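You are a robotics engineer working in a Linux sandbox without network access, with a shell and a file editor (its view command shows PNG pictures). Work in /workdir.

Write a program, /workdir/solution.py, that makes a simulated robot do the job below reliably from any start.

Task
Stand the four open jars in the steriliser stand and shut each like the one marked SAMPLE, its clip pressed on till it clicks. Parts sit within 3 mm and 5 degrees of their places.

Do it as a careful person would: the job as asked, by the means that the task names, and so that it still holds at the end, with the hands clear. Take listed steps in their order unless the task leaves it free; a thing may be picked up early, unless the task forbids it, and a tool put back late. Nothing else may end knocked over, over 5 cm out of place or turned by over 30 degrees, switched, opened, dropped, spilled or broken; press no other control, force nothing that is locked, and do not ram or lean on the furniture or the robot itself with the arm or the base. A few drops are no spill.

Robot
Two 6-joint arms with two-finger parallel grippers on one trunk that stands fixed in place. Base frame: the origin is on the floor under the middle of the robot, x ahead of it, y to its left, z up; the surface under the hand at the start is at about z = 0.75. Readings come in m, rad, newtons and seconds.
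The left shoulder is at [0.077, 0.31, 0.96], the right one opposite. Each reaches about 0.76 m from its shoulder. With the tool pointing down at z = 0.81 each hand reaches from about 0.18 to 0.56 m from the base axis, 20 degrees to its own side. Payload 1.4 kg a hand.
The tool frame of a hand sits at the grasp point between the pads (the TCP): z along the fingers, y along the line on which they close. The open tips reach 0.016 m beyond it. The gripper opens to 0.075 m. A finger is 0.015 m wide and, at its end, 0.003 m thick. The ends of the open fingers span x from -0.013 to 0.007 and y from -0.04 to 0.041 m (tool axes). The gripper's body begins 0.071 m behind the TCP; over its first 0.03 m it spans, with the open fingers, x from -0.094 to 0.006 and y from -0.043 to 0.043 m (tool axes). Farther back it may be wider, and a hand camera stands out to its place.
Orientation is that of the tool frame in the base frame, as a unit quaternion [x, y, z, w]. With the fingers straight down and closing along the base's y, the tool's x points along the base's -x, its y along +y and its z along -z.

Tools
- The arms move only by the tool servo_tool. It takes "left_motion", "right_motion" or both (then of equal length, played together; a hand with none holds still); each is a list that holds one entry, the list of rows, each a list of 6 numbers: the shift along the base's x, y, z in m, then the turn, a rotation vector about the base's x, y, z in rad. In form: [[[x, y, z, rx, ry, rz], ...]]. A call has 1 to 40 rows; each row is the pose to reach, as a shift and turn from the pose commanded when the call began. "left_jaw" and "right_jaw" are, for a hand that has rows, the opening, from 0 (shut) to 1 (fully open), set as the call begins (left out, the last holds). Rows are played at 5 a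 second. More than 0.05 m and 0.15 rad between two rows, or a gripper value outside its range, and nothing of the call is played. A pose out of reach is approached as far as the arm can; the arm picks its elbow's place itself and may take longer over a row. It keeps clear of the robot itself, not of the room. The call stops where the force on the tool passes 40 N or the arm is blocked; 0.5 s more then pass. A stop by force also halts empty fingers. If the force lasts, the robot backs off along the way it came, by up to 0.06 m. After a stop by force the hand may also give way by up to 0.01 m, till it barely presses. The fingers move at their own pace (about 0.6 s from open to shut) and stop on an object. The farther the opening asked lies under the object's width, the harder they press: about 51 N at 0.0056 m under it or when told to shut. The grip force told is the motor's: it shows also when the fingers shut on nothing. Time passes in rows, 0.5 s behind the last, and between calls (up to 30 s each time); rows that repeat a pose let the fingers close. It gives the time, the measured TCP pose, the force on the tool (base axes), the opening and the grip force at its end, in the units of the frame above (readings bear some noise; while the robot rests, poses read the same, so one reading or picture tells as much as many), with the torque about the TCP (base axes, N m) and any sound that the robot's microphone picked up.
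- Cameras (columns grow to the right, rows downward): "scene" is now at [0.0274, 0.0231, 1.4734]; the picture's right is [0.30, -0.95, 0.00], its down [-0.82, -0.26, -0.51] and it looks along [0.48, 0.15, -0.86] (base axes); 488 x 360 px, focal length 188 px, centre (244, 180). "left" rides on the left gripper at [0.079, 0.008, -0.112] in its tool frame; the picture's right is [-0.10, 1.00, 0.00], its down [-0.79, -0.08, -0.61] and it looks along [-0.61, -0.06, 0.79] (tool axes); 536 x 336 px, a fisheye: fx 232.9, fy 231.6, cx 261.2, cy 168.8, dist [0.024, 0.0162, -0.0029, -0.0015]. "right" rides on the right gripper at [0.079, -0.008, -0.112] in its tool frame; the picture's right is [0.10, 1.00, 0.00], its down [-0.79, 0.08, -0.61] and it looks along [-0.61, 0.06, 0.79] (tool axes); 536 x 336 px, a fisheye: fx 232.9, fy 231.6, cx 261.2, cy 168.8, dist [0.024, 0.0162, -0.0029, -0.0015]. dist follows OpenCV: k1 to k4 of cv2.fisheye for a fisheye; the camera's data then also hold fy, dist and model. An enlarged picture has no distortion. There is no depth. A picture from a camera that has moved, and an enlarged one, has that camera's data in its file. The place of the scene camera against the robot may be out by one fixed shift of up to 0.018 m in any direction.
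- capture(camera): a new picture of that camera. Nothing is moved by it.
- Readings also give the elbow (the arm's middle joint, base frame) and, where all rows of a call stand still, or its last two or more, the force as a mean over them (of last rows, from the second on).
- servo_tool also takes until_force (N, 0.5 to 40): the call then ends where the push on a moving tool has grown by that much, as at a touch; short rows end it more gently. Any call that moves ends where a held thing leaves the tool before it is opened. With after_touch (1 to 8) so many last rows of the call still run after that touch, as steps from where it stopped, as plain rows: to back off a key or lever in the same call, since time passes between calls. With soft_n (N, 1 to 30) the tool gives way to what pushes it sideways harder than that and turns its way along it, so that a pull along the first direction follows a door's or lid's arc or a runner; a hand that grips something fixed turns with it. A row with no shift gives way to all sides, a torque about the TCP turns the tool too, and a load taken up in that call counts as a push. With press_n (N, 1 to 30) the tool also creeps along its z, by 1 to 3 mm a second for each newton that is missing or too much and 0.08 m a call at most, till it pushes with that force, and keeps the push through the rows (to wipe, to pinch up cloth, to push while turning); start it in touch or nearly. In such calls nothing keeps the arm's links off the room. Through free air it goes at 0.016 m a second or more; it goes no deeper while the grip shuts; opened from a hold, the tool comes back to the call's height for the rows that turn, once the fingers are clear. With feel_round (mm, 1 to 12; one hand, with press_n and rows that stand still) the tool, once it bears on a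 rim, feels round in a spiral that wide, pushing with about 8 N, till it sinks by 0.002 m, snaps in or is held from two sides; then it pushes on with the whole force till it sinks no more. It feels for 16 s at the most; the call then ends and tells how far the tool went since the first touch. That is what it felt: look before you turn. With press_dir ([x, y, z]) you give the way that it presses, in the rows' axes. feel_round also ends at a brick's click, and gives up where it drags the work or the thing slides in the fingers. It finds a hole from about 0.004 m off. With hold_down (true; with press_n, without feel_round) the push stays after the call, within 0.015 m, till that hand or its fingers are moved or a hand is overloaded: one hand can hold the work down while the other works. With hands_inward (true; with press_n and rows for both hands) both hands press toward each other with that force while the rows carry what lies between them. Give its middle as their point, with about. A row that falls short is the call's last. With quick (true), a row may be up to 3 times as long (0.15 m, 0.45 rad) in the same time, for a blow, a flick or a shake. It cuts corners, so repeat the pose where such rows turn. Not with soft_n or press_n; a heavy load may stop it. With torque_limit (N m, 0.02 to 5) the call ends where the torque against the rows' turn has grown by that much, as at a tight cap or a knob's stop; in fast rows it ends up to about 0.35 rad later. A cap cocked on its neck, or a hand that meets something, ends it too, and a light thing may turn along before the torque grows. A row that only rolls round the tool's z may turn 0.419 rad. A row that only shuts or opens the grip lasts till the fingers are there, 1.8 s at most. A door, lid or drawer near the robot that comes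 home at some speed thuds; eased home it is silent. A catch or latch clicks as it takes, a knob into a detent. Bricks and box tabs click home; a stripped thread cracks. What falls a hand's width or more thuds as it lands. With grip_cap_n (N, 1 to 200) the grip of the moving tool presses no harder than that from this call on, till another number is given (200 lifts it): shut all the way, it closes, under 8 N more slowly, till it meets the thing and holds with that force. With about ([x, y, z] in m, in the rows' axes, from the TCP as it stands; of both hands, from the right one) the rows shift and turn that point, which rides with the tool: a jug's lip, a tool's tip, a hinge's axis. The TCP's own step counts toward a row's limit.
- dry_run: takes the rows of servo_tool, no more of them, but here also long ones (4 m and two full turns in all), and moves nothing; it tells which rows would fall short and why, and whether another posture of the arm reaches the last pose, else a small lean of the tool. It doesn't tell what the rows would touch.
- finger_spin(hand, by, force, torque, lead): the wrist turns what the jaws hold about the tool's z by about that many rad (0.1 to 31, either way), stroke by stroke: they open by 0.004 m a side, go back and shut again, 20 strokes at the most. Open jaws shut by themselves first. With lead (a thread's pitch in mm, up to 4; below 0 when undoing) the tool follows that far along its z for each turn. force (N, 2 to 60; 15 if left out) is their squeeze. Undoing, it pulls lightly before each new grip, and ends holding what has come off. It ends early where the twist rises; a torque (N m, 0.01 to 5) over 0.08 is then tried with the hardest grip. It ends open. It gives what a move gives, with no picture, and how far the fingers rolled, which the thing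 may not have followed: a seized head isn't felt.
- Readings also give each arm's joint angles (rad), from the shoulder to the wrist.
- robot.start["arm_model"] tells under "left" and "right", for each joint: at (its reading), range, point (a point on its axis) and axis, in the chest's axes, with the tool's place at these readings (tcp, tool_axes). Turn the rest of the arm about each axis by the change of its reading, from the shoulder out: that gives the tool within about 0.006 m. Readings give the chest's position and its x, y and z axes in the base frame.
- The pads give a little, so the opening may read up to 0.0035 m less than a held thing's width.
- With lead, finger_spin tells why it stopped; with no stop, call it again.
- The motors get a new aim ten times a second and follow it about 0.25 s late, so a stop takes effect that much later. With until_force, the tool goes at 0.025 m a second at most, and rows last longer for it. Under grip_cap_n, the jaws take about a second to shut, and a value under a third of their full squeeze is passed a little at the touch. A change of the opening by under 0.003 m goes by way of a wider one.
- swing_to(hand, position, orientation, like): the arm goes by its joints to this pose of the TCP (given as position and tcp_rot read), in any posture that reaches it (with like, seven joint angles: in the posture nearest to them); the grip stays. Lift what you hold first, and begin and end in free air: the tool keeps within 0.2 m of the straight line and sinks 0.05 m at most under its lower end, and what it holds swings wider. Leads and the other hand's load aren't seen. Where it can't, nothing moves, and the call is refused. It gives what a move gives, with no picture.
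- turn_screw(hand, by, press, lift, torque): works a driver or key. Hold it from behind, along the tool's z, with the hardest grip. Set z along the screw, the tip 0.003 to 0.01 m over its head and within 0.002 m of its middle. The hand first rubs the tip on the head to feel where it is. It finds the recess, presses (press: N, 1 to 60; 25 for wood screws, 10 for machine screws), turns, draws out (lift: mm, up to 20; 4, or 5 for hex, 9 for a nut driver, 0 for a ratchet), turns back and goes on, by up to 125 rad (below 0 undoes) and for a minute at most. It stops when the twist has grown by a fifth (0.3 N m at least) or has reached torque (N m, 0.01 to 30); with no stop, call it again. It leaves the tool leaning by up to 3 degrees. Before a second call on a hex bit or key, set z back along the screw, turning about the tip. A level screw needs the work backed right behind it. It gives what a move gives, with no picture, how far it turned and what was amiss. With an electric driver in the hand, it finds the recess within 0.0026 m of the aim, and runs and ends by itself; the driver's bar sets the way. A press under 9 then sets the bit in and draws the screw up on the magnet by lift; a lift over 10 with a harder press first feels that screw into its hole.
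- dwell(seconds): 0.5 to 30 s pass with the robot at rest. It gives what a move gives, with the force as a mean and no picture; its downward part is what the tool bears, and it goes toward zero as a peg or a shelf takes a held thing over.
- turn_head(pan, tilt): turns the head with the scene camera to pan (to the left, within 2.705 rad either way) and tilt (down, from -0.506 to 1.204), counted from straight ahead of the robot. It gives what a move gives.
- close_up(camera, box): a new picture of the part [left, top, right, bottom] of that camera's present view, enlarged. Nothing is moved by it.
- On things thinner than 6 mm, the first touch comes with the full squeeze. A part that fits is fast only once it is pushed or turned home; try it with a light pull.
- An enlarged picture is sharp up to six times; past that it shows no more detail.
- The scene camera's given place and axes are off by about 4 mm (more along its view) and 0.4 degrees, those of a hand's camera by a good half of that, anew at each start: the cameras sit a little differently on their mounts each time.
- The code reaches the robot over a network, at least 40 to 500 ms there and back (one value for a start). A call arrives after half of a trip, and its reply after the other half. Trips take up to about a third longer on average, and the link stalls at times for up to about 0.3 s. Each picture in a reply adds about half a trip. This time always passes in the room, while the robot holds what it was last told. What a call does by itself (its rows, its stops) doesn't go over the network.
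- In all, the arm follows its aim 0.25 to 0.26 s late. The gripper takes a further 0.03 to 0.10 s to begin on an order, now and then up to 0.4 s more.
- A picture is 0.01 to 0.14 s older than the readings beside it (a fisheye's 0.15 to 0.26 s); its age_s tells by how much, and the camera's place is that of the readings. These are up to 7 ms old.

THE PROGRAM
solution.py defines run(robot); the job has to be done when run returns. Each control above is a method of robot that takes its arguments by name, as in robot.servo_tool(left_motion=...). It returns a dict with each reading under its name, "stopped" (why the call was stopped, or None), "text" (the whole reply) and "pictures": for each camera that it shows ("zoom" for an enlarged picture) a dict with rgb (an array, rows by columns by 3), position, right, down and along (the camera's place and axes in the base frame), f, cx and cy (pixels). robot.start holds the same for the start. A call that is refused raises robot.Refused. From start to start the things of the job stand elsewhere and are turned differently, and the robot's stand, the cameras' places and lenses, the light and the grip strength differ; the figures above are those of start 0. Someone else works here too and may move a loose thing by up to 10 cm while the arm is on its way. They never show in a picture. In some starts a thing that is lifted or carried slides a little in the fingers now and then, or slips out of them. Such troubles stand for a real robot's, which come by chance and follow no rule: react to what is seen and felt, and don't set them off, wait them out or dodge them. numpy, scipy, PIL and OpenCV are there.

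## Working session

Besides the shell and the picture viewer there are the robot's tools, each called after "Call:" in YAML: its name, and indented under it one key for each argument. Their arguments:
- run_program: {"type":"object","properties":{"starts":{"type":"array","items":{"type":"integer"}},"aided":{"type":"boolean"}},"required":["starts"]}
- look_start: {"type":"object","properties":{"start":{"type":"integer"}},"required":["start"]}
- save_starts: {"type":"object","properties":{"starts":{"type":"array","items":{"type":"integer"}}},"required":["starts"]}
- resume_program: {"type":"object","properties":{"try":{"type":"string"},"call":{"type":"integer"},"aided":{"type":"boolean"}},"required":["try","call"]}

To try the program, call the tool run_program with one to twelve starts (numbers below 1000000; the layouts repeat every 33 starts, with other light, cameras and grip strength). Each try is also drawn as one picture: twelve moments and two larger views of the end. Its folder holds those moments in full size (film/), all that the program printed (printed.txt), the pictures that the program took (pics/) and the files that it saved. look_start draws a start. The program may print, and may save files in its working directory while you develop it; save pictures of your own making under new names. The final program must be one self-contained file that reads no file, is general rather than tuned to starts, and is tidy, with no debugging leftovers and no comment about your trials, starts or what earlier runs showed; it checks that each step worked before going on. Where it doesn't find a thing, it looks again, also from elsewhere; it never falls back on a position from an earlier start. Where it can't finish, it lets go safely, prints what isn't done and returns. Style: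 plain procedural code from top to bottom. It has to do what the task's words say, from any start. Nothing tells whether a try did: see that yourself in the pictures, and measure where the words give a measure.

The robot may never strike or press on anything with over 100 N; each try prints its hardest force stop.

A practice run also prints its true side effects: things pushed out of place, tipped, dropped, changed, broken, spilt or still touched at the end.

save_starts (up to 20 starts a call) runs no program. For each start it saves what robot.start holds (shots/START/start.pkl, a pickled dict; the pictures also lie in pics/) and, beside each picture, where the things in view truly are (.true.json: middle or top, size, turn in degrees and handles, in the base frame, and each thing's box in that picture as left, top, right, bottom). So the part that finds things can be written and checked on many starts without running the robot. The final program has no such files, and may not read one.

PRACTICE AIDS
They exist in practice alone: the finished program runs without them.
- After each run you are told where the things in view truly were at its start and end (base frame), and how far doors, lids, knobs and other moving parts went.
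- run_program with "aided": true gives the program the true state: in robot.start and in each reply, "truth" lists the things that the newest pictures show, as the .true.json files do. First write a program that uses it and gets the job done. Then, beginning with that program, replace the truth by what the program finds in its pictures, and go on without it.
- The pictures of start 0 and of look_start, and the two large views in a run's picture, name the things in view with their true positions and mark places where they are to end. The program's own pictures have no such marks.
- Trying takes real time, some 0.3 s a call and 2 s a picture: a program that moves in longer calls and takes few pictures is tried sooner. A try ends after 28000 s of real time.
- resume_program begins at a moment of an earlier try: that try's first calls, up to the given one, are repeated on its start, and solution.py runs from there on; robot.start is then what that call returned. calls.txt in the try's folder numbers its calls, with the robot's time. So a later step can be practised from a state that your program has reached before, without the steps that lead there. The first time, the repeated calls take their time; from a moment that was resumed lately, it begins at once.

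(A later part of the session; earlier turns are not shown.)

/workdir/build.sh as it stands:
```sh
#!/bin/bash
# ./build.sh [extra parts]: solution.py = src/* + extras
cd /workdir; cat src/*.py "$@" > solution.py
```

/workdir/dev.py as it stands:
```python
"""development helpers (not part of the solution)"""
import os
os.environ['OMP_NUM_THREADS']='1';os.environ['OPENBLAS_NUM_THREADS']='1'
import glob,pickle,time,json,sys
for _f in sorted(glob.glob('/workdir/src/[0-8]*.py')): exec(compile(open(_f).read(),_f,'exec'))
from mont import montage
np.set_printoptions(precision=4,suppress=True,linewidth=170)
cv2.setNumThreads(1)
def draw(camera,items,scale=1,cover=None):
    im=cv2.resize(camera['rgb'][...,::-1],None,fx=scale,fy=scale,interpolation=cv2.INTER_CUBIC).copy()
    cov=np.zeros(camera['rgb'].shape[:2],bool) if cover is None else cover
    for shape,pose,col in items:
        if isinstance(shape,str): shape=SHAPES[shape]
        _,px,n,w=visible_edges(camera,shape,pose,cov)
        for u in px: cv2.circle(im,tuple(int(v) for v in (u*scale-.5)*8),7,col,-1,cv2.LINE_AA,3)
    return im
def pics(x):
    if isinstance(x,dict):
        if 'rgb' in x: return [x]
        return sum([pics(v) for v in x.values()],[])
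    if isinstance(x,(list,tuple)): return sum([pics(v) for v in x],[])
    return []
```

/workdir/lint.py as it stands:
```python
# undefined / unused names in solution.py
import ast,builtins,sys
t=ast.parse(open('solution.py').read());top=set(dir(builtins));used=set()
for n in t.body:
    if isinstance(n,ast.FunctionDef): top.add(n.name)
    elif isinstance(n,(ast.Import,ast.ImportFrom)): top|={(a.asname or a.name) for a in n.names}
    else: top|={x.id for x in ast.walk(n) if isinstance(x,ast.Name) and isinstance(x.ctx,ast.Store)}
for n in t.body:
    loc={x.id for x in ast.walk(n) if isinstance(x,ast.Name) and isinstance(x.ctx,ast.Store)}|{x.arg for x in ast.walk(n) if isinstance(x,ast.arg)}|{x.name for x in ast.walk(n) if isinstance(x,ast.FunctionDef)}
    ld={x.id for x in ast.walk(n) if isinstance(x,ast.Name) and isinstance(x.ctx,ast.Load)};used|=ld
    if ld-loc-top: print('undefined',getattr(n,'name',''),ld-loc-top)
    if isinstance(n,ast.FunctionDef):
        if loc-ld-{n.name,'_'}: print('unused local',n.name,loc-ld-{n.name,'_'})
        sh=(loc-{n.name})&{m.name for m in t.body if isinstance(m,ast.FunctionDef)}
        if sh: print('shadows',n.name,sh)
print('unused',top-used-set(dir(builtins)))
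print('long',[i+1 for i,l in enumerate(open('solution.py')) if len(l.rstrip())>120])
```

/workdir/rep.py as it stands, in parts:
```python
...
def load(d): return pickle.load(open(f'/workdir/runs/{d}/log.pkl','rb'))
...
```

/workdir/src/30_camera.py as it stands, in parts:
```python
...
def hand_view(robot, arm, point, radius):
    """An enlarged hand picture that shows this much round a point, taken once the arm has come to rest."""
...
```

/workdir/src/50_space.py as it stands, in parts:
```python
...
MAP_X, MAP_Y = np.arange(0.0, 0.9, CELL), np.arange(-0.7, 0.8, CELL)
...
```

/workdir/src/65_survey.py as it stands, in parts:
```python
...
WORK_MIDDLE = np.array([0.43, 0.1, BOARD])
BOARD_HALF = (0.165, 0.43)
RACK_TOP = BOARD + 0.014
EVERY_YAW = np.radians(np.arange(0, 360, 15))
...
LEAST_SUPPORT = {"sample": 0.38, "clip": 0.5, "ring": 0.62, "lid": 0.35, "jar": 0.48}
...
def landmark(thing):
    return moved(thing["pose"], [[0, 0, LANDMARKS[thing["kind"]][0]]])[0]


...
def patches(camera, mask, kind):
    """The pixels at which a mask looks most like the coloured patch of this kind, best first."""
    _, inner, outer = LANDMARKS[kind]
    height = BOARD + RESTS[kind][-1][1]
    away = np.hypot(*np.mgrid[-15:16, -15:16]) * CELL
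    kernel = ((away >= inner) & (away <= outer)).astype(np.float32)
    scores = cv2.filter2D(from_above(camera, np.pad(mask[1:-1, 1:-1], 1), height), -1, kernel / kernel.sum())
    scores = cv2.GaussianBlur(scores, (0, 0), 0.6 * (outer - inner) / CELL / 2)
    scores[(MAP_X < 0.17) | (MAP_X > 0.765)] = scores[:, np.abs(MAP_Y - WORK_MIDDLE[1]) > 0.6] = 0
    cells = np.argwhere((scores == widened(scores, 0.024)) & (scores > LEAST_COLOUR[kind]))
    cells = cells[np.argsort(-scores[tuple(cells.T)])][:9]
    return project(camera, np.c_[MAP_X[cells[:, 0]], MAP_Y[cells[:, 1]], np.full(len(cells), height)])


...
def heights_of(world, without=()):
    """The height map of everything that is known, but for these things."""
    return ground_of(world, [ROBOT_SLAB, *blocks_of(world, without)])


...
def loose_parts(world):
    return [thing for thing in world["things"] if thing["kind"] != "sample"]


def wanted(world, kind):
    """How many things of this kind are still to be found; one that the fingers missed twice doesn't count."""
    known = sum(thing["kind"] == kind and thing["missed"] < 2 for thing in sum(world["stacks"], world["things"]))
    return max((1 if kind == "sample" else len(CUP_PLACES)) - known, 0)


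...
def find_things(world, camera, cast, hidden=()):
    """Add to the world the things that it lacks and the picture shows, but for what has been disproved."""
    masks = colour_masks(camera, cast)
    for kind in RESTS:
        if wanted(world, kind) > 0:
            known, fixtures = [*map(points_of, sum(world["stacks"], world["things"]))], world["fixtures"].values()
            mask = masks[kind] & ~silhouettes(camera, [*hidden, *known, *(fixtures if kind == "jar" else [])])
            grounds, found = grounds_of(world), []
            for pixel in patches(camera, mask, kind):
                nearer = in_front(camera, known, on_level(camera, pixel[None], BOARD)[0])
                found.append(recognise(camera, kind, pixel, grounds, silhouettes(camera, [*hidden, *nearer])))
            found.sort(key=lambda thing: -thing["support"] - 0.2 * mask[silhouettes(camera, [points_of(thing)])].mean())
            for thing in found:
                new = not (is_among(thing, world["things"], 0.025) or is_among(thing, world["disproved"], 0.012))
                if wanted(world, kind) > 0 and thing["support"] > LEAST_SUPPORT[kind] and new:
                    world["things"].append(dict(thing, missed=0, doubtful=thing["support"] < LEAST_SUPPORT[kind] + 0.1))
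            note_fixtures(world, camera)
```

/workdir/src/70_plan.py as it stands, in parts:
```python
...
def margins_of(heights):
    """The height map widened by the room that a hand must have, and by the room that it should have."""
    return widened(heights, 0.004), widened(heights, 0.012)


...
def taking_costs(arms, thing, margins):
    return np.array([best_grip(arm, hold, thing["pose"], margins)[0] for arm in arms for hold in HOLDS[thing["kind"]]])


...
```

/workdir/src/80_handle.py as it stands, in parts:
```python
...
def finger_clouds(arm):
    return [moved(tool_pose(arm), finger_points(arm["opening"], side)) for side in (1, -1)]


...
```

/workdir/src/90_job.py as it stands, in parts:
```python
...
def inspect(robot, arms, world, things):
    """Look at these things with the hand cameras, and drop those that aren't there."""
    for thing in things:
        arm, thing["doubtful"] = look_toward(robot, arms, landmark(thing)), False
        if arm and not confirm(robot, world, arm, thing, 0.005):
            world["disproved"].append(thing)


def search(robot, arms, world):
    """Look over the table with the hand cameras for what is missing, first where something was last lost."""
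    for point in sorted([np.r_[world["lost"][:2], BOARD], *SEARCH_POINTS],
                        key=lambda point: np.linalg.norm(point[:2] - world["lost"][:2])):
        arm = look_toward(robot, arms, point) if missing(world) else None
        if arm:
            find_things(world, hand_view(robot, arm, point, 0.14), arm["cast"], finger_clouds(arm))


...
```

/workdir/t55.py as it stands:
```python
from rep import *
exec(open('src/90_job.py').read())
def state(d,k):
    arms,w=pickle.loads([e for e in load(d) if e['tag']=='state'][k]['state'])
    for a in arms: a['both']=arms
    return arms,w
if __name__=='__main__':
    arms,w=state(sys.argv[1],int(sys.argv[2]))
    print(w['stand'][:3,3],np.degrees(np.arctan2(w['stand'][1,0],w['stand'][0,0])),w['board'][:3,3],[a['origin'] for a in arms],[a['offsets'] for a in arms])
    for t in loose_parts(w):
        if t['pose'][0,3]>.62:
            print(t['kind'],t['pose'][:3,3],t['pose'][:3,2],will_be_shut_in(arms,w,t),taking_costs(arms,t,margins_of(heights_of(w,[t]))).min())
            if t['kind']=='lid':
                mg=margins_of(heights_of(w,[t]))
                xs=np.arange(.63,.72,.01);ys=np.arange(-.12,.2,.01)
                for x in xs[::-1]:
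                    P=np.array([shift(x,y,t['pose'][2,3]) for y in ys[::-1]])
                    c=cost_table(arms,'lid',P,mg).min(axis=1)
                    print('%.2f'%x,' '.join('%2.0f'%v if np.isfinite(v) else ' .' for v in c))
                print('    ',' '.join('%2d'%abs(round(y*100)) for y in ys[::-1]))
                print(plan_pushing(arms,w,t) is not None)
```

```bash
cd /workdir && python3 - <<'EOF'
def sub(path, old, new, n=1):
    s = open(path).read()
    assert s.count(old) == n, (path, old, s.count(old))
    open(path, "w").write(s.replace(old, new))
sub("src/65_survey.py", '''BOARD_HALF = (0.165, 0.43)
''', '''NEAREST, FARTHEST = 0.17, 0.765
BOARD_HALF = (0.165, 0.43)
''')
sub("src/65_survey.py", "scores[(MAP_X < 0.17) | (MAP_X > 0.765)]", "scores[(MAP_X < NEAREST) | (MAP_X > FARTHEST)]")
sub("src/65_survey.py",
'''                if wanted(world, kind) > 0 and thing["support"] > LEAST_SUPPORT[kind] and new:
''',
'''                likely = thing["support"] > LEAST_SUPPORT[kind] and landmark(thing)[0] < FARTHEST
                if wanted(world, kind) > 0 and likely and new:
''')
sub("src/90_job.py",
'''            find_things(world, hand_view(robot, arm, point, 0.14), arm["cast"], finger_clouds(arm))
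''',
'''            known = len(world["things"])
            find_things(world, hand_view(robot, arm, point, 0.14), arm["cast"], finger_clouds(arm))
            inspect(robot, arms, world, world["things"][known:])
''')
EOF
./build.sh && python3 lint.py; ./build.sh exp/dbg.py; python3 -c "import solution"
```

```text
unused local pad {'lean'}
unused {'_', 'run'}
long []
```

Call:
run_program:
  starts: [154,160,161,162,163,164,165,166,167,168,169,170]
  aided: true

```text
start 154: the program ran to its end; ended at 1520 s after 807 calls; force stops 0; side effects: none; picture: runs/039_start154/film.png
truly, at the start (base frame, m): steriliser stand middle [0.41, 0.06, 0.783], turned -90.0 degrees; ratatouille jar middle [0.243, 0.025, 0.799], turned 134.0 degrees; orange rubber ring middle [0.279, 0.425, 0.777], turned 90.0 degrees; glass jar lid middle [0.347, -0.102, 0.769], turned -54.0 degrees; ratatouille jar middle [0.32, 0.33, 0.799], turned -25.0 degrees; orange rubber ring middle [0.353, 0.425, 0.777], turned 105.0 degrees; glass jar lid middle [0.556, -0.196, 0.766], turned 0.0 degrees; ratatouille jar middle [0.321, 0.238, 0.799], turned -20.0 degrees; orange rubber ring middle [0.427, 0.425, 0.777], turned 120.0 degrees; glass jar lid middle [0.244, 0.148, 0.769], turned 53.0 degrees; ratatouille jar middle [0.531, 0.251, 0.799], turned 162.0 degrees; orange rubber ring middle [0.501, 0.425, 0.777], turned 135.0 degrees; glass jar lid middle [0.216, -0.129, 0.769], turned -100.0 degrees; steel spring clip middle [0.511, -0.107, 0.783], turned -67.0 degrees; steel spring clip middle [0.428, -0.157, 0.783], turned 70.0 degrees; steel spring clip middle [0.565, -0.028, 0.777], turned 9.0 degrees
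truly, at the end (base frame, m): steriliser stand middle [0.41, 0.06, 0.783], turned -90.0 degrees; ratatouille jar middle [0.363, 0.108, 0.803], turned 134.0 degrees; orange rubber ring middle [0.458, 0.011, 0.831], turned 45.0 degrees; glass jar lid middle [0.459, 0.01, 0.84], turned -54.0 degrees; ratatouille jar middle [0.459, 0.107, 0.803], turned -29.0 degrees; orange rubber ring middle [0.363, 0.012, 0.831], turned 0.0 degrees; glass jar lid middle [0.364, 0.013, 0.84], turned 60.0 degrees; ratatouille jar middle [0.363, 0.012, 0.803], turned -20.0 degrees; orange rubber ring middle [0.364, 0.107, 0.831], turned 50.0 degrees; glass jar lid middle [0.459, 0.108, 0.84], turned -51.0 degrees; ratatouille jar middle [0.458, 0.011, 0.803], turned 160.0 degrees; orange rubber ring middle [0.458, 0.107, 0.831], turned 106.0 degrees; glass jar lid middle [0.364, 0.108, 0.84], turned -85.0 degrees; steel spring clip middle [0.458, 0.011, 0.84], turned -44.0 degrees; steel spring clip middle [0.459, 0.107, 0.84], turned 60.0 degrees; steel spring clip middle [0.363, 0.108, 0.84], turned 91.0 degrees

start 160: the program ran to its end; ended at 3090 s after 1511 calls; force stops 0; side effects: none; picture: runs/039_start160/film.png
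truly, at the start (base frame, m): steriliser stand middle [0.41, 0.11, 0.783], turned -90.0 degrees; ratatouille jar middle [0.23, 0.151, 0.799], turned -137.0 degrees; orange rubber ring middle [0.279, 0.475, 0.777], turned 90.0 degrees; glass jar lid middle [0.218, -0.051, 0.769], turned 122.0 degrees; ratatouille jar middle [0.346, 0.301, 0.799], turned 100.0 degrees; orange rubber ring middle [0.353, 0.475, 0.777], turned 105.0 degrees; glass jar lid middle [0.243, -0.206, 0.769], turned 165.0 degrees; ratatouille jar middle [0.614, 0.304, 0.778], turned -94.0 degrees; orange rubber ring middle [0.427, 0.475, 0.777], turned 120.0 degrees; glass jar lid middle [0.446, -0.058, 0.769], turned -92.0 degrees; ratatouille jar middle [0.225, 0.254, 0.799], turned -89.0 degrees; orange rubber ring middle [0.501, 0.475, 0.777], turned 135.0 degrees; glass jar lid middle [0.594, -0.033, 0.757], turned -4.0 degrees; steel spring clip middle [0.368, -0.175, 0.783], turned 84.0 degrees; steel spring clip middle [0.567, -0.101, 0.777], turned 25.0 degrees; steel spring clip middle [0.599, 0.12, 0.771], turned -55.0 degrees
truly, at the end (base frame, m): steriliser stand middle [0.41, 0.11, 0.783], turned -90.0 degrees; ratatouille jar middle [0.458, 0.159, 0.803], turned -138.0 degrees; orange rubber ring middle [0.458, 0.159, 0.831], turned 40.0 degrees; glass jar lid middle [0.459, 0.159, 0.84], turned -134.0 degrees; ratatouille jar middle [0.458, 0.063, 0.803], turned 99.0 degrees; orange rubber ring middle [0.362, 0.025, 0.816], turned -3.0 degrees; glass jar lid middle [0.252, -0.196, 0.791], turned 127.0 degrees; ratatouille jar middle [0.221, -0.217, 0.789], turned -48.0 degrees; orange rubber ring middle [0.244, -0.201, 0.79], turned 109.0 degrees; glass jar lid middle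 [0.458, 0.064, 0.84], turned -92.0 degrees; ratatouille jar middle [0.362, 0.053, 0.81], turned -170.0 degrees; orange rubber ring middle [0.458, 0.063, 0.831], turned 53.0 degrees; glass jar lid middle [0.361, 0.016, 0.818], turned -5.0 degrees; steel spring clip middle [0.458, 0.159, 0.84], turned 135.0 degrees; steel spring clip middle [0.361, 0.017, 0.819], turned 16.0 degrees; steel spring clip middle [0.251, -0.196, 0.792], turned -52.0 degrees

start 161: the program ran to its end; ended at 1716 s after 822 calls; force stops 0; side effects: none; picture: runs/039_start161/film.png
truly, at the start (base frame, m): steriliser stand middle [0.464, 0.068, 0.783], turned -91.0 degrees; ratatouille jar middle [0.492, 0.247, 0.799], turned -169.0 degrees; orange rubber ring middle [0.339, 0.435, 0.777], turned 89.0 degrees; glass jar lid middle [0.301, -0.179, 0.769], turned 118.0 degrees; ratatouille jar middle [0.367, 0.253, 0.799], turned 7.0 degrees; orange rubber ring middle [0.413, 0.434, 0.777], turned 104.0 degrees; glass jar lid middle [0.282, -0.274, 0.769], turned 93.0 degrees; ratatouille jar middle [0.601, 0.237, 0.799], turned -27.0 degrees; orange rubber ring middle [0.487, 0.433, 0.777], turned 119.0 degrees; glass jar lid middle [0.625, -0.051, 0.764], turned 158.0 degrees; ratatouille jar middle [0.28, 0.171, 0.799], turned -50.0 degrees; orange rubber ring middle [0.561, 0.432, 0.777], turned 134.0 degrees; glass jar lid middle [0.433, -0.104, 0.769], turned -115.0 degrees; steel spring clip middle [0.304, 0.037, 0.783], turned -170.0 degrees; steel spring clip middle [0.418, -0.203, 0.783], turned 71.0 degrees; steel spring clip middle [0.617, 0.124, 0.777], turned -127.0 degrees
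truly, at the end (base frame, m): steriliser stand middle [0.464, 0.068, 0.783], turned -91.0 degrees; ratatouille jar middle [0.515, 0.115, 0.803], turned -170.0 degrees; orange rubber ring middle [0.512, 0.018, 0.831], turned 51.0 degrees; glass jar lid middle [0.512, 0.018, 0.84], turned 163.0 degrees; ratatouille jar middle [0.417, 0.021, 0.803], turned 6.0 degrees; orange rubber ring middle [0.417, 0.119, 0.831], turned -1.0 degrees; glass jar lid middle [0.417, 0.022, 0.84], turned 93.0 degrees; ratatouille jar middle [0.512, 0.019, 0.803], turned -27.0 degrees; orange rubber ring middle [0.417, 0.022, 0.831], turned -1.0 degrees; glass jar lid middle [0.417, 0.119, 0.84], turned -173.0 degrees; ratatouille jar middle [0.417, 0.118, 0.803], turned -50.0 degrees; orange rubber ring middle [0.515, 0.115, 0.831], turned 54.0 degrees; glass jar lid middle [0.516, 0.116, 0.84], turned -115.0 degrees; steel spring clip middle [0.512, 0.019, 0.84], turned -90.0 degrees; steel spring clip middle [0.417, 0.021, 0.84], turned 135.0 degrees; steel spring clip middle [0.515, 0.115, 0.84], turned -75.0 degrees

start 162: the program ran to its end; ended at 1952 s after 902 calls; force stops 0; side effects: none; picture: runs/039_start162/film.png
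truly, at the start (base frame, m): steriliser stand middle [0.404, 0.219, 0.783], turned -91.0 degrees; ratatouille jar middle [0.247, 0.135, 0.799], turned -163.0 degrees; orange rubber ring middle [0.278, 0.586, 0.777], turned 89.0 degrees; glass jar lid middle [0.595, -0.059, 0.757], turned 141.0 degrees; ratatouille jar middle [0.234, 0.239, 0.799], turned 145.0 degrees; orange rubber ring middle [0.352, 0.585, 0.777], turned 104.0 degrees; glass jar lid middle [0.26, -0.044, 0.769], turned -91.0 degrees; ratatouille jar middle [0.302, 0.383, 0.799], turned 23.0 degrees; orange rubber ring middle [0.426, 0.584, 0.777], turned 119.0 degrees; glass jar lid middle [0.413, 0.006, 0.769], turned 80.0 degrees; ratatouille jar middle [0.533, 0.392, 0.799], turned 75.0 degrees; orange rubber ring middle [0.5, 0.583, 0.777], turned 134.0 degrees; glass jar lid middle [0.504, 0.049, 0.769], turned -38.0 degrees; steel spring clip middle [0.586, 0.171, 0.771], turned -147.0 degrees; steel spring clip middle [0.226, -0.121, 0.783], turned -90.0 degrees; steel spring clip middle [0.3, -0.125, 0.783], turned -72.0 degrees
truly, at the end (base frame, m): steriliser stand middle [0.404, 0.219, 0.783], turned -91.0 degrees; ratatouille jar middle [0.356, 0.173, 0.803], turned -163.0 degrees; orange rubber ring middle [0.452, 0.17, 0.831], turned 0.0 degrees; glass jar lid middle [0.359, 0.269, 0.84], turned 172.0 degrees; ratatouille jar middle [0.453, 0.266, 0.803], turned 146.0 degrees; orange rubber ring middle [0.452, 0.266, 0.831], turned 60.0 degrees; glass jar lid middle [0.357, 0.173, 0.84], turned -30.0 degrees; ratatouille jar middle [0.452, 0.171, 0.803], turned 23.0 degrees; orange rubber ring middle [0.357, 0.174, 0.831], turned 46.0 degrees; glass jar lid middle [0.453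, 0.17, 0.84], turned 82.0 degrees; ratatouille jar middle [0.358, 0.269, 0.803], turned 75.0 degrees; orange rubber ring middle [0.359, 0.27, 0.831], turned 76.0 degrees; glass jar lid middle [0.452, 0.266, 0.84], turned -36.0 degrees; steel spring clip middle [0.452, 0.171, 0.84], turned -105.0 degrees; steel spring clip middle [0.453, 0.266, 0.84], turned -74.0 degrees; steel spring clip middle [0.356, 0.173, 0.84], turned -89.0 degrees

start 163: the program ran to its end; ended at 1802 s after 904 calls; force stops 0; side effects: none; picture: runs/039_start163/film.png
truly, at the start (base frame, m): steriliser stand middle [0.46, 0.06, 0.783], turned -90.0 degrees; ratatouille jar middle [0.283, 0.065, 0.799], turned -73.0 degrees; orange rubber ring middle [0.329, 0.425, 0.777], turned 90.0 degrees; glass jar lid middle [0.317, -0.294, 0.769], turned 48.0 degrees; ratatouille jar middle [0.292, 0.244, 0.799], turned -82.0 degrees; orange rubber ring middle [0.403, 0.425, 0.777], turned 105.0 degrees; glass jar lid middle [0.27, -0.165, 0.769], turned -108.0 degrees; ratatouille jar middle [0.666, 0.246, 0.778], turned -99.0 degrees; orange rubber ring middle [0.477, 0.425, 0.777], turned 120.0 degrees; glass jar lid middle [0.624, -0.275, 0.757], turned 85.0 degrees; ratatouille jar middle [0.456, 0.248, 0.799], turned -95.0 degrees; orange rubber ring middle [0.551, 0.425, 0.777], turned 135.0 degrees; glass jar lid middle [0.64, -0.099, 0.757], turned -82.0 degrees; steel spring clip middle [0.509, -0.14, 0.783], turned 173.0 degrees; steel spring clip middle [0.42, -0.11, 0.783], turned -3.0 degrees; steel spring clip middle [0.429, -0.268, 0.783], turned -58.0 degrees
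truly, at the end (base frame, m): steriliser stand middle [0.46, 0.06, 0.783], turned -90.0 degrees; ratatouille jar middle [0.413, 0.011, 0.803], turned -76.0 degrees; orange rubber ring middle [0.509, 0.11, 0.831], turned 29.0 degrees; glass jar lid middle [0.412, 0.011, 0.84], turned 93.0 degrees; ratatouille jar middle [0.509, 0.012, 0.803], turned -81.0 degrees; orange rubber ring middle [0.412, 0.108, 0.831], turned 1.0 degrees; glass jar lid middle [0.509, 0.011, 0.84], turned -64.0 degrees; ratatouille jar middle [0.412, 0.108, 0.803], turned 176.0 degrees; orange rubber ring middle [0.412, 0.011, 0.831], turned 1.0 degrees; glass jar lid middle [0.412, 0.109, 0.84], turned 146.0 degrees; ratatouille jar middle [0.509, 0.109, 0.803], turned -95.0 degrees; orange rubber ring middle [0.509, 0.011, 0.831], turned 46.0 degrees; glass jar lid middle [0.509, 0.11, 0.84], turned -37.0 degrees; steel spring clip middle [0.413, 0.011, 0.84], turned 136.0 degrees; steel spring clip middle [0.412, 0.108, 0.84], turned -44.0 degrees; steel spring clip middle [0.509, 0.012, 0.84], turned -60.0 degrees

start 164: the program ran to its end; ended at 3898 s after 1828 calls; force stops 0; side effects: none; picture: runs/039_start164/film.png
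truly, at the start (base frame, m): steriliser stand middle [0.41, 0.16, 0.783], turned -90.0 degrees; ratatouille jar middle [0.241, 0.303, 0.799], turned -40.0 degrees; orange rubber ring middle [0.279, 0.525, 0.777], turned 90.0 degrees; glass jar lid middle [0.27, -0.015, 0.769], turned -90.0 degrees; ratatouille jar middle [0.32, 0.43, 0.799], turned -25.0 degrees; orange rubber ring middle [0.353, 0.525, 0.777], turned 105.0 degrees; glass jar lid middle [0.212, -0.159, 0.769], turned 64.0 degrees; ratatouille jar middle [0.577, 0.104, 0.787], turned -145.0 degrees; orange rubber ring middle [0.427, 0.525, 0.777], turned 120.0 degrees; glass jar lid middle [0.257, 0.165, 0.769], turned 1.0 degrees; ratatouille jar middle [0.598, 0.31, 0.787], turned -126.0 degrees; orange rubber ring middle [0.501, 0.525, 0.777], turned 135.0 degrees; glass jar lid middle [0.353, -0.18, 0.769], turned 140.0 degrees; steel spring clip middle [0.563, 0.211, 0.777], turned -179.0 degrees; steel spring clip middle [0.511, -0.055, 0.783], turned -89.0 degrees; steel spring clip middle [0.563, -0.09, 0.777], turned -4.0 degrees
truly, at the end (base frame, m): steriliser stand middle [0.41, 0.16, 0.783], turned -90.0 degrees; ratatouille jar middle [0.459, 0.209, 0.803], turned -42.0 degrees; orange rubber ring middle [0.362, 0.112, 0.831], turned 1.0 degrees; glass jar lid middle [0.46, 0.21, 0.84], turned -46.0 degrees; ratatouille jar middle [0.458, 0.112, 0.803], turned -84.0 degrees; orange rubber ring middle [0.46, 0.21, 0.831], turned 101.0 degrees; glass jar lid middle [0.363, 0.209, 0.84], turned 136.0 degrees; ratatouille jar middle [0.363, 0.208, 0.803], turned -148.0 degrees; orange rubber ring middle [0.459, 0.112, 0.831], turned 49.0 degrees; glass jar lid middle [0.458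, 0.112, 0.84], turned 3.0 degrees; ratatouille jar middle [0.362, 0.112, 0.803], turned -156.0 degrees; orange rubber ring middle [0.363, 0.209, 0.831], turned 150.0 degrees; glass jar lid middle [0.361, 0.112, 0.84], turned -161.0 degrees; steel spring clip middle [0.362, 0.112, 0.84], turned 61.0 degrees; steel spring clip middle [0.458, 0.112, 0.84], turned -45.0 degrees; steel spring clip middle [0.459, 0.209, 0.84], turned 60.0 degrees

start 165: the program ran to its end; ended at 1942 s after 966 calls; force stops 1, the hardest at 40 N; side effects: none; picture: runs/039_start165/film.png
truly, at the start (base frame, m): steriliser stand middle [0.46, 0.16, 0.783], turned -90.0 degrees; ratatouille jar middle [0.28, 0.33, 0.799], turned 123.0 degrees; orange rubber ring middle [0.329, 0.525, 0.777], turned 90.0 degrees; glass jar lid middle [0.633, -0.086, 0.757], turned 78.0 degrees; ratatouille jar middle [0.37, 0.43, 0.799], turned -25.0 degrees; orange rubber ring middle [0.403, 0.525, 0.777], turned 105.0 degrees; glass jar lid middle [0.388, -0.21, 0.769], turned -55.0 degrees; ratatouille jar middle [0.635, 0.275, 0.787], turned 169.0 degrees; orange rubber ring middle [0.477, 0.525, 0.777], turned 120.0 degrees; glass jar lid middle [0.329, -0.105, 0.769], turned 2.0 degrees; ratatouille jar middle [0.49, 0.43, 0.799], turned 105.0 degrees; orange rubber ring middle [0.551, 0.525, 0.777], turned 135.0 degrees; glass jar lid middle [0.527, -0.125, 0.769], turned 60.0 degrees; steel spring clip middle [0.279, 0.129, 0.783], turned -55.0 degrees; steel spring clip middle [0.614, 0.074, 0.763], turned -95.0 degrees; steel spring clip middle [0.6, -0.006, 0.777], turned 41.0 degrees
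truly, at the end (base frame, m): steriliser stand middle [0.461, 0.16, 0.783], turned -90.0 degrees; ratatouille jar middle [0.414, 0.112, 0.803], turned 124.0 degrees; orange rubber ring middle [0.509, 0.208, 0.831], turned 74.0 degrees; glass jar lid middle [0.415, 0.113, 0.84], turned 108.0 degrees; ratatouille jar middle [0.51, 0.208, 0.803], turned -26.0 degrees; orange rubber ring middle [0.414, 0.112, 0.831], turned 78.0 degrees; glass jar lid middle [0.51, 0.208, 0.84], turned -10.0 degrees; ratatouille jar middle [0.414, 0.209, 0.803], turned 168.0 degrees; orange rubber ring middle [0.508, 0.113, 0.831], turned 29.0 degrees; glass jar lid middle [0.509, 0.113, 0.84], turned 3.0 degrees; ratatouille jar middle [0.509, 0.113, 0.803], turned 106.0 degrees; orange rubber ring middle [0.414, 0.21, 0.831], turned 149.0 degrees; glass jar lid middle [0.414, 0.21, 0.84], turned 90.0 degrees; steel spring clip middle [0.51, 0.208, 0.84], turned -60.0 degrees; steel spring clip middle [0.414, 0.209, 0.84], turned -104.0 degrees; steel spring clip middle [0.414, 0.112, 0.84], turned 30.0 degrees

start 166: the program ran to its end; ended at 1873 s after 968 calls; force stops 0; side effects: none; picture: runs/039_start166/film.png
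truly, at the start (base frame, m): steriliser stand middle [0.51, 0.06, 0.783], turned -90.0 degrees; ratatouille jar middle [0.388, 0.268, 0.799], turned -90.0 degrees; orange rubber ring middle [0.379, 0.425, 0.777], turned 90.0 degrees; glass jar lid middle [0.32, 0.146, 0.769], turned 158.0 degrees; ratatouille jar middle [0.32, 0.056, 0.799], turned 162.0 degrees; orange rubber ring middle [0.453, 0.425, 0.777], turned 105.0 degrees; glass jar lid middle [0.37, -0.205, 0.769], turned -90.0 degrees; ratatouille jar middle [0.695, 0.059, 0.787], turned -1.0 degrees; orange rubber ring middle [0.527, 0.425, 0.777], turned 120.0 degrees; glass jar lid middle [0.401, -0.294, 0.769], turned -132.0 degrees; ratatouille jar middle [0.54, 0.33, 0.799], turned 105.0 degrees; orange rubber ring middle [0.601, 0.425, 0.777], turned 135.0 degrees; glass jar lid middle [0.693, -0.028, 0.757], turned -135.0 degrees; steel spring clip middle [0.7, -0.223, 0.771], turned 143.0 degrees; steel spring clip middle [0.564, -0.197, 0.783], turned -65.0 degrees; steel spring clip middle [0.47, -0.138, 0.783], turned -170.0 degrees
truly, at the end (base frame, m): steriliser stand middle [0.51, 0.06, 0.783], turned -90.0 degrees; ratatouille jar middle [0.463, 0.013, 0.803], turned -91.0 degrees; orange rubber ring middle [0.463, 0.014, 0.831], turned 30.0 degrees; glass jar lid middle [0.56, 0.107, 0.84], turned 159.0 degrees; ratatouille jar middle [0.56, 0.107, 0.803], turned -168.0 degrees; orange rubber ring middle [0.463, 0.108, 0.831], turned -1.0 degrees; glass jar lid middle [0.559, 0.013, 0.84], turned -61.0 degrees; ratatouille jar middle [0.464, 0.108, 0.803], turned -1.0 degrees; orange rubber ring middle [0.56, 0.107, 0.831], turned 120.0 degrees; glass jar lid middle [0.463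, 0.014, 0.84], turned -103.0 degrees; ratatouille jar middle [0.558, 0.013, 0.803], turned 73.0 degrees; orange rubber ring middle [0.558, 0.013, 0.831], turned 136.0 degrees; glass jar lid middle [0.693, 0.04, 0.757], turned -146.0 degrees; steel spring clip middle [0.7, -0.223, 0.771], turned 143.0 degrees; steel spring clip middle [0.558, 0.013, 0.84], turned -88.0 degrees; steel spring clip middle [0.56, 0.107, 0.84], turned -119.0 degrees
Not in place: the lid at cup 3, the clip at cup 3

start 167: the program ran to its end; ended at 2128 s after 1007 calls; force stops 0; side effects: none; picture: runs/039_start167/film.png
truly, at the start (base frame, m): steriliser stand middle [0.46, 0.16, 0.783], turned -90.0 degrees; ratatouille jar middle [0.677, 0.341, 0.778], turned 90.0 degrees; orange rubber ring middle [0.329, 0.525, 0.777], turned 90.0 degrees; glass jar lid middle [0.3, -0.196, 0.769], turned 122.0 degrees; ratatouille jar middle [0.519, 0.35, 0.799], turned -67.0 degrees; orange rubber ring middle [0.403, 0.525, 0.777], turned 105.0 degrees; glass jar lid middle [0.32, -0.105, 0.769], turned -90.0 degrees; ratatouille jar middle [0.631, 0.244, 0.787], turned -44.0 degrees; orange rubber ring middle [0.477, 0.525, 0.777], turned 120.0 degrees; glass jar lid middle [0.267, 0.015, 0.769], turned -50.0 degrees; ratatouille jar middle [0.279, 0.24, 0.799], turned -71.0 degrees; orange rubber ring middle [0.551, 0.525, 0.777], turned 135.0 degrees; glass jar lid middle [0.53, -0.104, 0.769], turned -90.0 degrees; steel spring clip middle [0.628, -0.006, 0.771], turned -41.0 degrees; steel spring clip middle [0.411, -0.207, 0.783], turned -176.0 degrees; steel spring clip middle [0.298, 0.153, 0.783], turned 7.0 degrees
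truly, at the end (base frame, m): steriliser stand middle [0.46, 0.16, 0.783], turned -90.0 degrees; ratatouille jar middle [0.413, 0.208, 0.803], turned 47.0 degrees; orange rubber ring middle [0.509, 0.209, 0.831], turned 47.0 degrees; glass jar lid middle [0.411, 0.114, 0.84], turned 165.0 degrees; ratatouille jar middle [0.509, 0.112, 0.803], turned -67.0 degrees; orange rubber ring middle [0.411, 0.113, 0.831], turned -2.0 degrees; glass jar lid middle [0.51, 0.112, 0.84], turned -88.0 degrees; ratatouille jar middle [0.411, 0.113, 0.803], turned -75.0 degrees; orange rubber ring middle [0.51, 0.112, 0.831], turned 25.0 degrees; glass jar lid middle [0.509, 0.21, 0.84], turned -6.0 degrees; ratatouille jar middle [0.509, 0.21, 0.803], turned -73.0 degrees; orange rubber ring middle [0.413, 0.208, 0.831], turned 91.0 degrees; glass jar lid middle [0.413, 0.208, 0.84], turned -30.0 degrees; steel spring clip middle [0.413, 0.208, 0.84], turned 76.0 degrees; steel spring clip middle [0.411, 0.113, 0.84], turned 135.0 degrees; steel spring clip middle [0.509, 0.112, 0.84], turned 75.0 degrees

start 168: the program ran to its end; ended at 1363 s after 680 calls; force stops 0; side effects: none; picture: runs/039_start168/film.png
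truly, at the start (base frame, m): steriliser stand middle [0.406, 0.109, 0.783], turned -90.0 degrees; ratatouille jar middle [0.338, 0.284, 0.799], turned -94.0 degrees; orange rubber ring middle [0.275, 0.474, 0.777], turned 90.0 degrees; glass jar lid middle [0.342, -0.178, 0.769], turned -173.0 degrees; ratatouille jar middle [0.242, 0.288, 0.799], turned -6.0 degrees; orange rubber ring middle [0.349, 0.474, 0.777], turned 105.0 degrees; glass jar lid middle [0.249, -0.093, 0.769], turned 110.0 degrees; ratatouille jar middle [0.578, 0.218, 0.787], turned -115.0 degrees; orange rubber ring middle [0.423, 0.474, 0.777], turned 120.0 degrees; glass jar lid middle [0.581, -0.105, 0.757], turned 142.0 degrees; ratatouille jar middle [0.222, 0.121, 0.799], turned 28.0 degrees; orange rubber ring middle [0.497, 0.474, 0.777], turned 135.0 degrees; glass jar lid middle [0.578, -0.206, 0.757], turned 180.0 degrees; steel spring clip middle [0.497, -0.072, 0.783], turned 119.0 degrees; steel spring clip middle [0.423, -0.139, 0.783], turned 82.0 degrees; steel spring clip middle [0.591, -0.013, 0.771], turned 121.0 degrees
truly, at the end (base frame, m): steriliser stand middle [0.406, 0.109, 0.783], turned -90.0 degrees; ratatouille jar middle [0.359, 0.157, 0.803], turned -96.0 degrees; orange rubber ring middle [0.453, 0.157, 0.831], turned 5.0 degrees; glass jar lid middle [0.455, 0.06, 0.84], turned -172.0 degrees; ratatouille jar middle [0.455, 0.061, 0.803], turned -67.0 degrees; orange rubber ring middle [0.358, 0.061, 0.831], turned 32.0 degrees; glass jar lid middle [0.453, 0.157, 0.84], turned 110.0 degrees; ratatouille jar middle [0.358, 0.061, 0.803], turned -113.0 degrees; orange rubber ring middle [0.358, 0.156, 0.831], turned 54.0 degrees; glass jar lid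 middle [0.58, -0.148, 0.757], turned 128.0 degrees; ratatouille jar middle [0.453, 0.157, 0.803], turned 29.0 degrees; orange rubber ring middle [0.455, 0.061, 0.831], turned 31.0 degrees; glass jar lid middle [0.578, -0.206, 0.757], turned 180.0 degrees; steel spring clip middle [0.497, -0.072, 0.783], turned 119.0 degrees; steel spring clip middle [0.423, -0.139, 0.783], turned 82.0 degrees; steel spring clip middle [0.453, 0.157, 0.84], turned 135.0 degrees
Not in place: the lid at cup 3, the clip at cup 3, the lid at cup 4, the clip at cup 4

start 169: the program ran to its end; ended at 1764 s after 936 calls; force stops 0; side effects: none; picture: runs/039_start169/film.png
truly, at the start (base frame, m): steriliser stand middle [0.457, 0.059, 0.783], turned -90.0 degrees; ratatouille jar middle [0.351, 0.227, 0.799], turned -57.0 degrees; orange rubber ring middle [0.328, 0.425, 0.777], turned 90.0 degrees; glass jar lid middle [0.259, -0.021, 0.769], turned -158.0 degrees; ratatouille jar middle [0.282, 0.107, 0.799], turned 61.0 degrees; orange rubber ring middle [0.402, 0.425, 0.777], turned 105.0 degrees; glass jar lid middle [0.351, -0.212, 0.769], turned -63.0 degrees; ratatouille jar middle [0.635, 0.139, 0.787], turned 179.0 degrees; orange rubber ring middle [0.476, 0.424, 0.777], turned 120.0 degrees; glass jar lid middle [0.372, -0.306, 0.769], turned 50.0 degrees; ratatouille jar middle [0.455, 0.211, 0.799], turned -95.0 degrees; orange rubber ring middle [0.55, 0.424, 0.777], turned 135.0 degrees; glass jar lid middle [0.641, -0.071, 0.757], turned 47.0 degrees; steel spring clip middle [0.398, -0.105, 0.783], turned -10.0 degrees; steel spring clip middle [0.518, -0.203, 0.783], turned 27.0 degrees; steel spring clip middle [0.644, -0.18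, 0.771], turned -94.0 degrees
truly, at the end (base frame, m): steriliser stand middle [0.458, 0.059, 0.783], turned -90.0 degrees; ratatouille jar middle [0.506, 0.108, 0.803], turned -57.0 degrees; orange rubber ring middle [0.506, 0.109, 0.831], turned 48.0 degrees; glass jar lid middle [0.412, 0.108, 0.84], turned 96.0 degrees; ratatouille jar middle [0.409, 0.011, 0.803], turned 62.0 degrees; orange rubber ring middle [0.411, 0.108, 0.831], turned -1.0 degrees; glass jar lid middle [0.506, 0.014, 0.84], turned -63.0 degrees; ratatouille jar middle [0.411, 0.108, 0.803], turned 179.0 degrees; orange rubber ring middle [0.408, 0.011, 0.831], turned 1.0 degrees; glass jar lid middle [0.409, 0.011, 0.84], turned 95.0 degrees; ratatouille jar middle [0.506, 0.013, 0.803], turned -95.0 degrees; orange rubber ring middle [0.506, 0.013, 0.831], turned 123.0 degrees; glass jar lid middle [0.506, 0.109, 0.84], turned 77.0 degrees; steel spring clip middle [0.506, 0.108, 0.84], turned 90.0 degrees; steel spring clip middle [0.409, 0.011, 0.84], turned -45.0 degrees; steel spring clip middle [0.411, 0.108, 0.84], turned 46.0 degrees

start 170: the program ran to its end; ended at 1506 s after 829 calls; force stops 0; side effects: none; picture: runs/039_start170/film.png
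truly, at the start (base frame, m): steriliser stand middle [0.51, 0.06, 0.783], turned -90.0 degrees; ratatouille jar middle [0.443, 0.266, 0.799], turned -95.0 degrees; orange rubber ring middle [0.379, 0.425, 0.777], turned 90.0 degrees; glass jar lid middle [0.355, -0.095, 0.769], turned -169.0 degrees; ratatouille jar middle [0.331, 0.165, 0.799], turned 71.0 degrees; orange rubber ring middle [0.453, 0.425, 0.777], turned 105.0 degrees; glass jar lid middle [0.328, -0.193, 0.769], turned 33.0 degrees; ratatouille jar middle [0.597, 0.244, 0.799], turned 132.0 degrees; orange rubber ring middle [0.527, 0.425, 0.777], turned 120.0 degrees; glass jar lid middle [0.363, -0.297, 0.769], turned 0.0 degrees; ratatouille jar middle [0.676, 0.131, 0.787], turned 43.0 degrees; orange rubber ring middle [0.601, 0.425, 0.777], turned 135.0 degrees; glass jar lid middle [0.455, -0.205, 0.769], turned -90.0 degrees; steel spring clip middle [0.642, -0.148, 0.777], turned 16.0 degrees; steel spring clip middle [0.693, -0.212, 0.771], turned 81.0 degrees; steel spring clip middle [0.469, -0.267, 0.783], turned 175.0 degrees
truly, at the end (base frame, m): steriliser stand middle [0.51, 0.06, 0.783], turned -90.0 degrees; ratatouille jar middle [0.559, 0.108, 0.803], turned -94.0 degrees; orange rubber ring middle [0.559, 0.108, 0.831], turned -1.0 degrees; glass jar lid middle [0.559, 0.013, 0.84], turned -169.0 degrees; ratatouille jar middle [0.463, 0.011, 0.803], turned 72.0 degrees; orange rubber ring middle [0.462, 0.109, 0.831], turned -1.0 degrees; glass jar lid middle [0.559, 0.109, 0.84], turned 34.0 degrees; ratatouille jar middle [0.559, 0.013, 0.803], turned 103.0 degrees; orange rubber ring middle [0.463, 0.012, 0.831], turned 0.0 degrees; glass jar lid middle [0.464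, 0.012, 0.84], turned 45.0 degrees; ratatouille jar middle [0.463, 0.109, 0.803], turned 44.0 degrees; orange rubber ring middle [0.559, 0.013, 0.831], turned 133.0 degrees; glass jar lid middle [0.463, 0.11, 0.84], turned -1.0 degrees; steel spring clip middle [0.463, 0.109, 0.84], turned 45.0 degrees; steel spring clip middle [0.559, 0.013, 0.84], turned 93.0 degrees; steel spring clip middle [0.463, 0.011, 0.84], turned 135.0 degrees
```

```bash
cd /workdir && python3 rep.py b 039 2>&1 | cut -c1-900 | sed 's/stopped in row [0-9]* //g; s/the held thing left the tool; the comm[a-z]*/LEFT/g'
```

```text
039_start154 t1520 [4, 4, 4, 4] loose [] | 12 Cr20 2.8|15 Cl46 NOTAKE moves 18
039_start160 t3090 [4, 4, 3, 4] loose ['clip'] | 18 Cr54 NOCLICK re re re re NOPUT|19 Cr60~ NOTAKE SEARCH|20 Cr50~ NOTAKE|21 Cr60~ NOTAKE|22 Cl50~ NOTAKE|23 Cr60~ NOTAKE SEARCH|24 Cl30~ NOTAKE SEARCH|25 Cl30~ NOTAKE SEARCH SEARCH|26 Cl50~ NOTAKE moves 27
039_start161 t1716 [4, 4, 4, 4] loose [] | 4 Rl20 NOPUT|15 Cr15 re re 0.6|17 Cl5 2.3 moves 18
039_start162 t1951 [4, 4, 4, 4] loose [] | 15 Cl10 NOPUT|18 Cl0 NOCLICK 2.5 moves 19
039_start163 t1801 [4, 4, 4, 4] loose [] | 1 Jl20 NOTAKE|7 Rl20 re re re 1.3|11 Ll20 2.5|13 Lr10 re re 1.4 moves 19
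039_start164 t3895 [4, 4, 3, 4] loose ['clip'] | 12 Ll25 NOTAKE SEARCH|15 Cl5 2.3|16 Cr42 NOTAKE|19 Lr25~ NOTAKE SEARCH|20 Ll15 NOTAKE SEARCH|21 Ll20 NOTAKE SEARCH|22 Ll25 NOTAKE SEARCH moves 25
039_start165 t1942 [4, 4, 4, 4] loose [] | 15 Cr44~ NOTAKE|18 Cr50~[803 (right hand): the force on the tool passed its limit  ] NOPUT|19 Cr60~ NOPUT|20 Cr60~ ANCH moves 22
039_start166 t1872 [4, 4, 2, 4] loose ['clip', 'lid'] | 15 Rl10 NOTAKE moves 25
039_start167 t2127 [4, 4, 4, 4] loose [] | 15 Cr46 NOPUT|17 Cr60~ NOPUT|18 Cr60~ NOPUT|19 Cr60~ NOPUT moves 22
039_start168 t1362 [4, 4, 2, 2] loose ['clip', 'clip', 'lid', 'lid'] | 0 Jl5[99 (left hand): LEFT ] NOTAKE|9 Lr25[464 (right hand): LEFT ] NOPUT moves 14
039_start169 t1763 [4, 4, 4, 4] loose [] | 8 Rl0 NOPUT|14 Cl25 2.5|19 Cl50~ NOTAKE moves 21
039_start170 t1505 [4, 4, 4, 4] loose [] | 5 Rl25 NOPUT|6 Rl25 SQ SQ 0.8 moves 18
```

```bash
cd /workdir && cat > t73.py <<'EOF'
from t55 import *
L=load(sys.argv[1]);S=[e for e in L if e['tag']=='state']
for k in map(int,sys.argv[2:]):
    arms,w=state(sys.argv[1],k)
    print('state',k,'n',S[k]['n'],[len(s) for s in w['stacks']],'unfound',w['unfound'],'disproved',[(t['kind'],t['pose'][:3,3].round(3).tolist()) for t in w['disproved']])
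    for t in loose_parts(w):
        tc=taking_costs(arms,t,margins_of(heights_of(w,[t])))
        print('  ',t['kind'],t['pose'][:3,3].round(3),'up',t['pose'][:3,2].round(2),'sup %.2f'%t['support'],'missed',t['missed'],'take %.1f'%tc.min())
print(len(S),'states')
EOF
python3 rep.py 039_start168 9 20 2>&1 | grep -v '^  creep\|^$\|holes\|stack_foot' | cut -c1-170 | head -50; python3 t73.py 039_start168 9 10 14 15
```

```text
#9 n453 t894 lid right 25° [ 578. -116.  750.]->[451.  52. 832.] SEAT cost 1.3 cpu 0
  fit458 refit lid 0.74 (-2.5 -1.8 -3.3|-0.8 0.3 0.2)
  took True 56.8
  !! 464 stopped in row 10 (right hand): the held thing left the tool; the commanded pose is now the measured one []
  put False (567.3 -122.9 879.7) (116.6 -175.2 47.2)
#10 n475 t939 lid left 25° [ 338. -188.  762.]->[451.  52. 832.] SEAT cost 1.3 cpu 0
  fit480 refit lid 0.80 (-0.4 -0.7 3.6|-0.5 0.0 0.3)
  took True 56.9
  fit491 held_part lid 0.62 (0.2 -0.6 0.5|-0.2 -0.5 -0.0)
   lower True
  fit502 refit lid 0.74 (0.1 -0.2 -0.0|-0.4 -0.4 -0.5)
  put True (451.9 52.0 832.9) (1.2 -0.3 0.4)
#11 n512 t1011 lid left 0° [ 245. -103.  762.]->[449. 148. 832.] SEAT cost 0.7 cpu 0
  fit517 refit lid 0.76 (-1.1 -0.8 2.9|-0.6 0.7 0.1)
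  took True 56.4
  fit528 held_part lid 0.65 (-0.3 0.0 0.4|0.1 0.0 0.0)
   lower True
  fit538 refit lid 0.69 (0.1 -0.2 -0.0|-0.0 -0.2 -0.3)
   square_up None
  fit552 refit lid 0.72 (0.1 -0.1 -0.1|-0.2 -0.1 -0.1)
  put True (450.5 148.4 832.8) (-0.3 0.1 0.3)
#12 n562 t1109 clip left 10° [ 332. -105.  762.]->[452.  52. 819.] SEAT cost 0.4 cpu 9
  fit567 refit clip 0.66 (-0.5 -1.0 2.0|-0.5 0.5 0.0)
  took True 16.9
  fit580 held_part clip 0.65 (-0.4 0.4 0.3|0.7 0.3 -0.2)
   lower False
  fit589 held_part clip 0.65 (-0.1 0.0 -0.0|0.1 0.3 0.1)
   lower True
  !! 595 None ['heard: snap']
  play 595 press_home 3 (450.9 51.8 818.2) [  6.  54.  35. -24. -16.  10.] w16.9 -4
   press_home True
  put True (451.2 51.6 819.6) (0.5 -0.7 0.9)
#13 n610 t1209 clip right 40° [588. -23. 750.]->[450. 149. 819.] SEAT cost 3.6 cpu 10
  fit615 refit clip 0.68 (-1.2 -1.3 -2.9|-0.4 1.0 -0.3)
  took True 16.8
  fit625 held_part clip 0.73 (-0.4 -0.3 0.8|-0.2 0.2 -0.1)
   lower True
  !! 632 None ['heard: snap']
  play 632 press_home 4 (448.6 147.6 817.8) [  6.  68.  42.  36. -15.  13.] w16.8 -4
   press_home True
  put True (450.1 146.9 818.8) (-0.7 -1.4 0.1)
  fit658 refit clip 0.66 (-1.3 -3.0 -3.1|-1.7 1.0 -1.3)
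  fit664 refit clip 0.61 (-1.1 -2.3 -3.5|-0.9 1.2 0.1)
  fit670 refit lid 0.49 (-3.8 -3.8 -3.5|-1.0 0.7 -0.0)
  fit676 refit lid 0.61 (-3.0 -3.2 -4.0|-0.5 0.3 -0.4)
state 9 n 453 [2, 2, 2, 2] unfound 0 disproved []
   clip [ 0.332 -0.105  0.762] up [ 0.01 -0.01  1.  ] sup 0.76 missed 0 take 0.2
   clip [ 0.419 -0.148  0.763] up [ 0.01 -0.02  1.  ] sup 0.75 missed 0 take 0.1
   clip [ 0.494 -0.082  0.762] up [-0.  0.  1.] sup 0.74 missed 0 take 0.2
   clip [ 0.588 -0.023  0.75 ] up [-0.02 -0.    1.  ] sup 0.74 missed 0 take 1.1
   lid [ 0.338 -0.188  0.762] up [0.   0.01 1.  ] sup 0.75 missed 0 take 0.2
   lid [ 0.245 -0.103  0.762] up [-0.01 -0.    1.  ] sup 0.71 missed 0 take 0.0
   lid [ 0.578 -0.116  0.75 ] up [-0.01 -0.    1.  ] sup 0.66 missed 0 take 0.5
   lid [ 0.575 -0.217  0.75 ] up [-0.01 -0.01  1.  ] sup 0.65 missed 0 take 0.5
state 10 n 475 [2, 2, 2, 2] unfound 0 disproved []
   clip [ 0.332 -0.105  0.762] up [ 0.01 -0.01  1.  ] sup 0.74 missed 0 take 0.2
   clip [ 0.419 -0.148  0.763] up [ 0.01 -0.02  1.  ] sup 0.76 missed 0 take 0.2
   clip [ 0.494 -0.082  0.762] up [-0.  0.  1.] sup 0.75 missed 0 take 0.2
   clip [ 0.588 -0.023  0.75 ] up [-0.02 -0.    1.  ] sup 0.74 missed 0 take 1.1
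   lid [ 0.338 -0.188  0.762] up [0.   0.01 1.  ] sup 0.75 missed 0 take 0.2
   lid [ 0.245 -0.103  0.762] up [-0.01 -0.    1.  ] sup 0.71 missed 0 take 0.0
   lid [ 0.575 -0.217  0.75 ] up [-0.01 -0.01  1.  ] sup 0.61 missed 0 take inf
   lid [ 0.577 -0.158  0.75 ] up [-0.  0.  1.] sup 0.65 missed 0 take inf
state 14 n 647 [4, 4, 2, 2] unfound 0 disproved []
   clip [ 0.419 -0.148  0.763] up [ 0.01 -0.02  1.  ] sup 0.76 missed 0 take 0.2
   clip [ 0.494 -0.082  0.762] up [-0.  0.  1.] sup 0.74 missed 0 take 0.2
   lid [ 0.575 -0.217  0.75 ] up [-0.01 -0.01  1.  ] sup 0.65 missed 0 take inf
   lid [ 0.577 -0.158  0.75 ] up [-0.  0.  1.] sup 0.65 missed 0 take inf
state 15 n 680 [4, 4, 2, 2] unfound 0 disproved []
   clip [ 0.417 -0.151  0.76 ] up [0.03 0.01 1.  ] sup 0.00 missed 0 take 0.2
   clip [ 0.493 -0.084  0.759] up [0.02 0.02 1.  ] sup 0.00 missed 0 take 0.2
   lid [ 0.571 -0.22   0.747] up [0.01 0.01 1.  ] sup 0.00 missed 0 take inf
   lid [ 0.575 -0.161  0.746] up [0.01 0.01 1.  ] sup 0.00 missed 0 take inf
17 states
```

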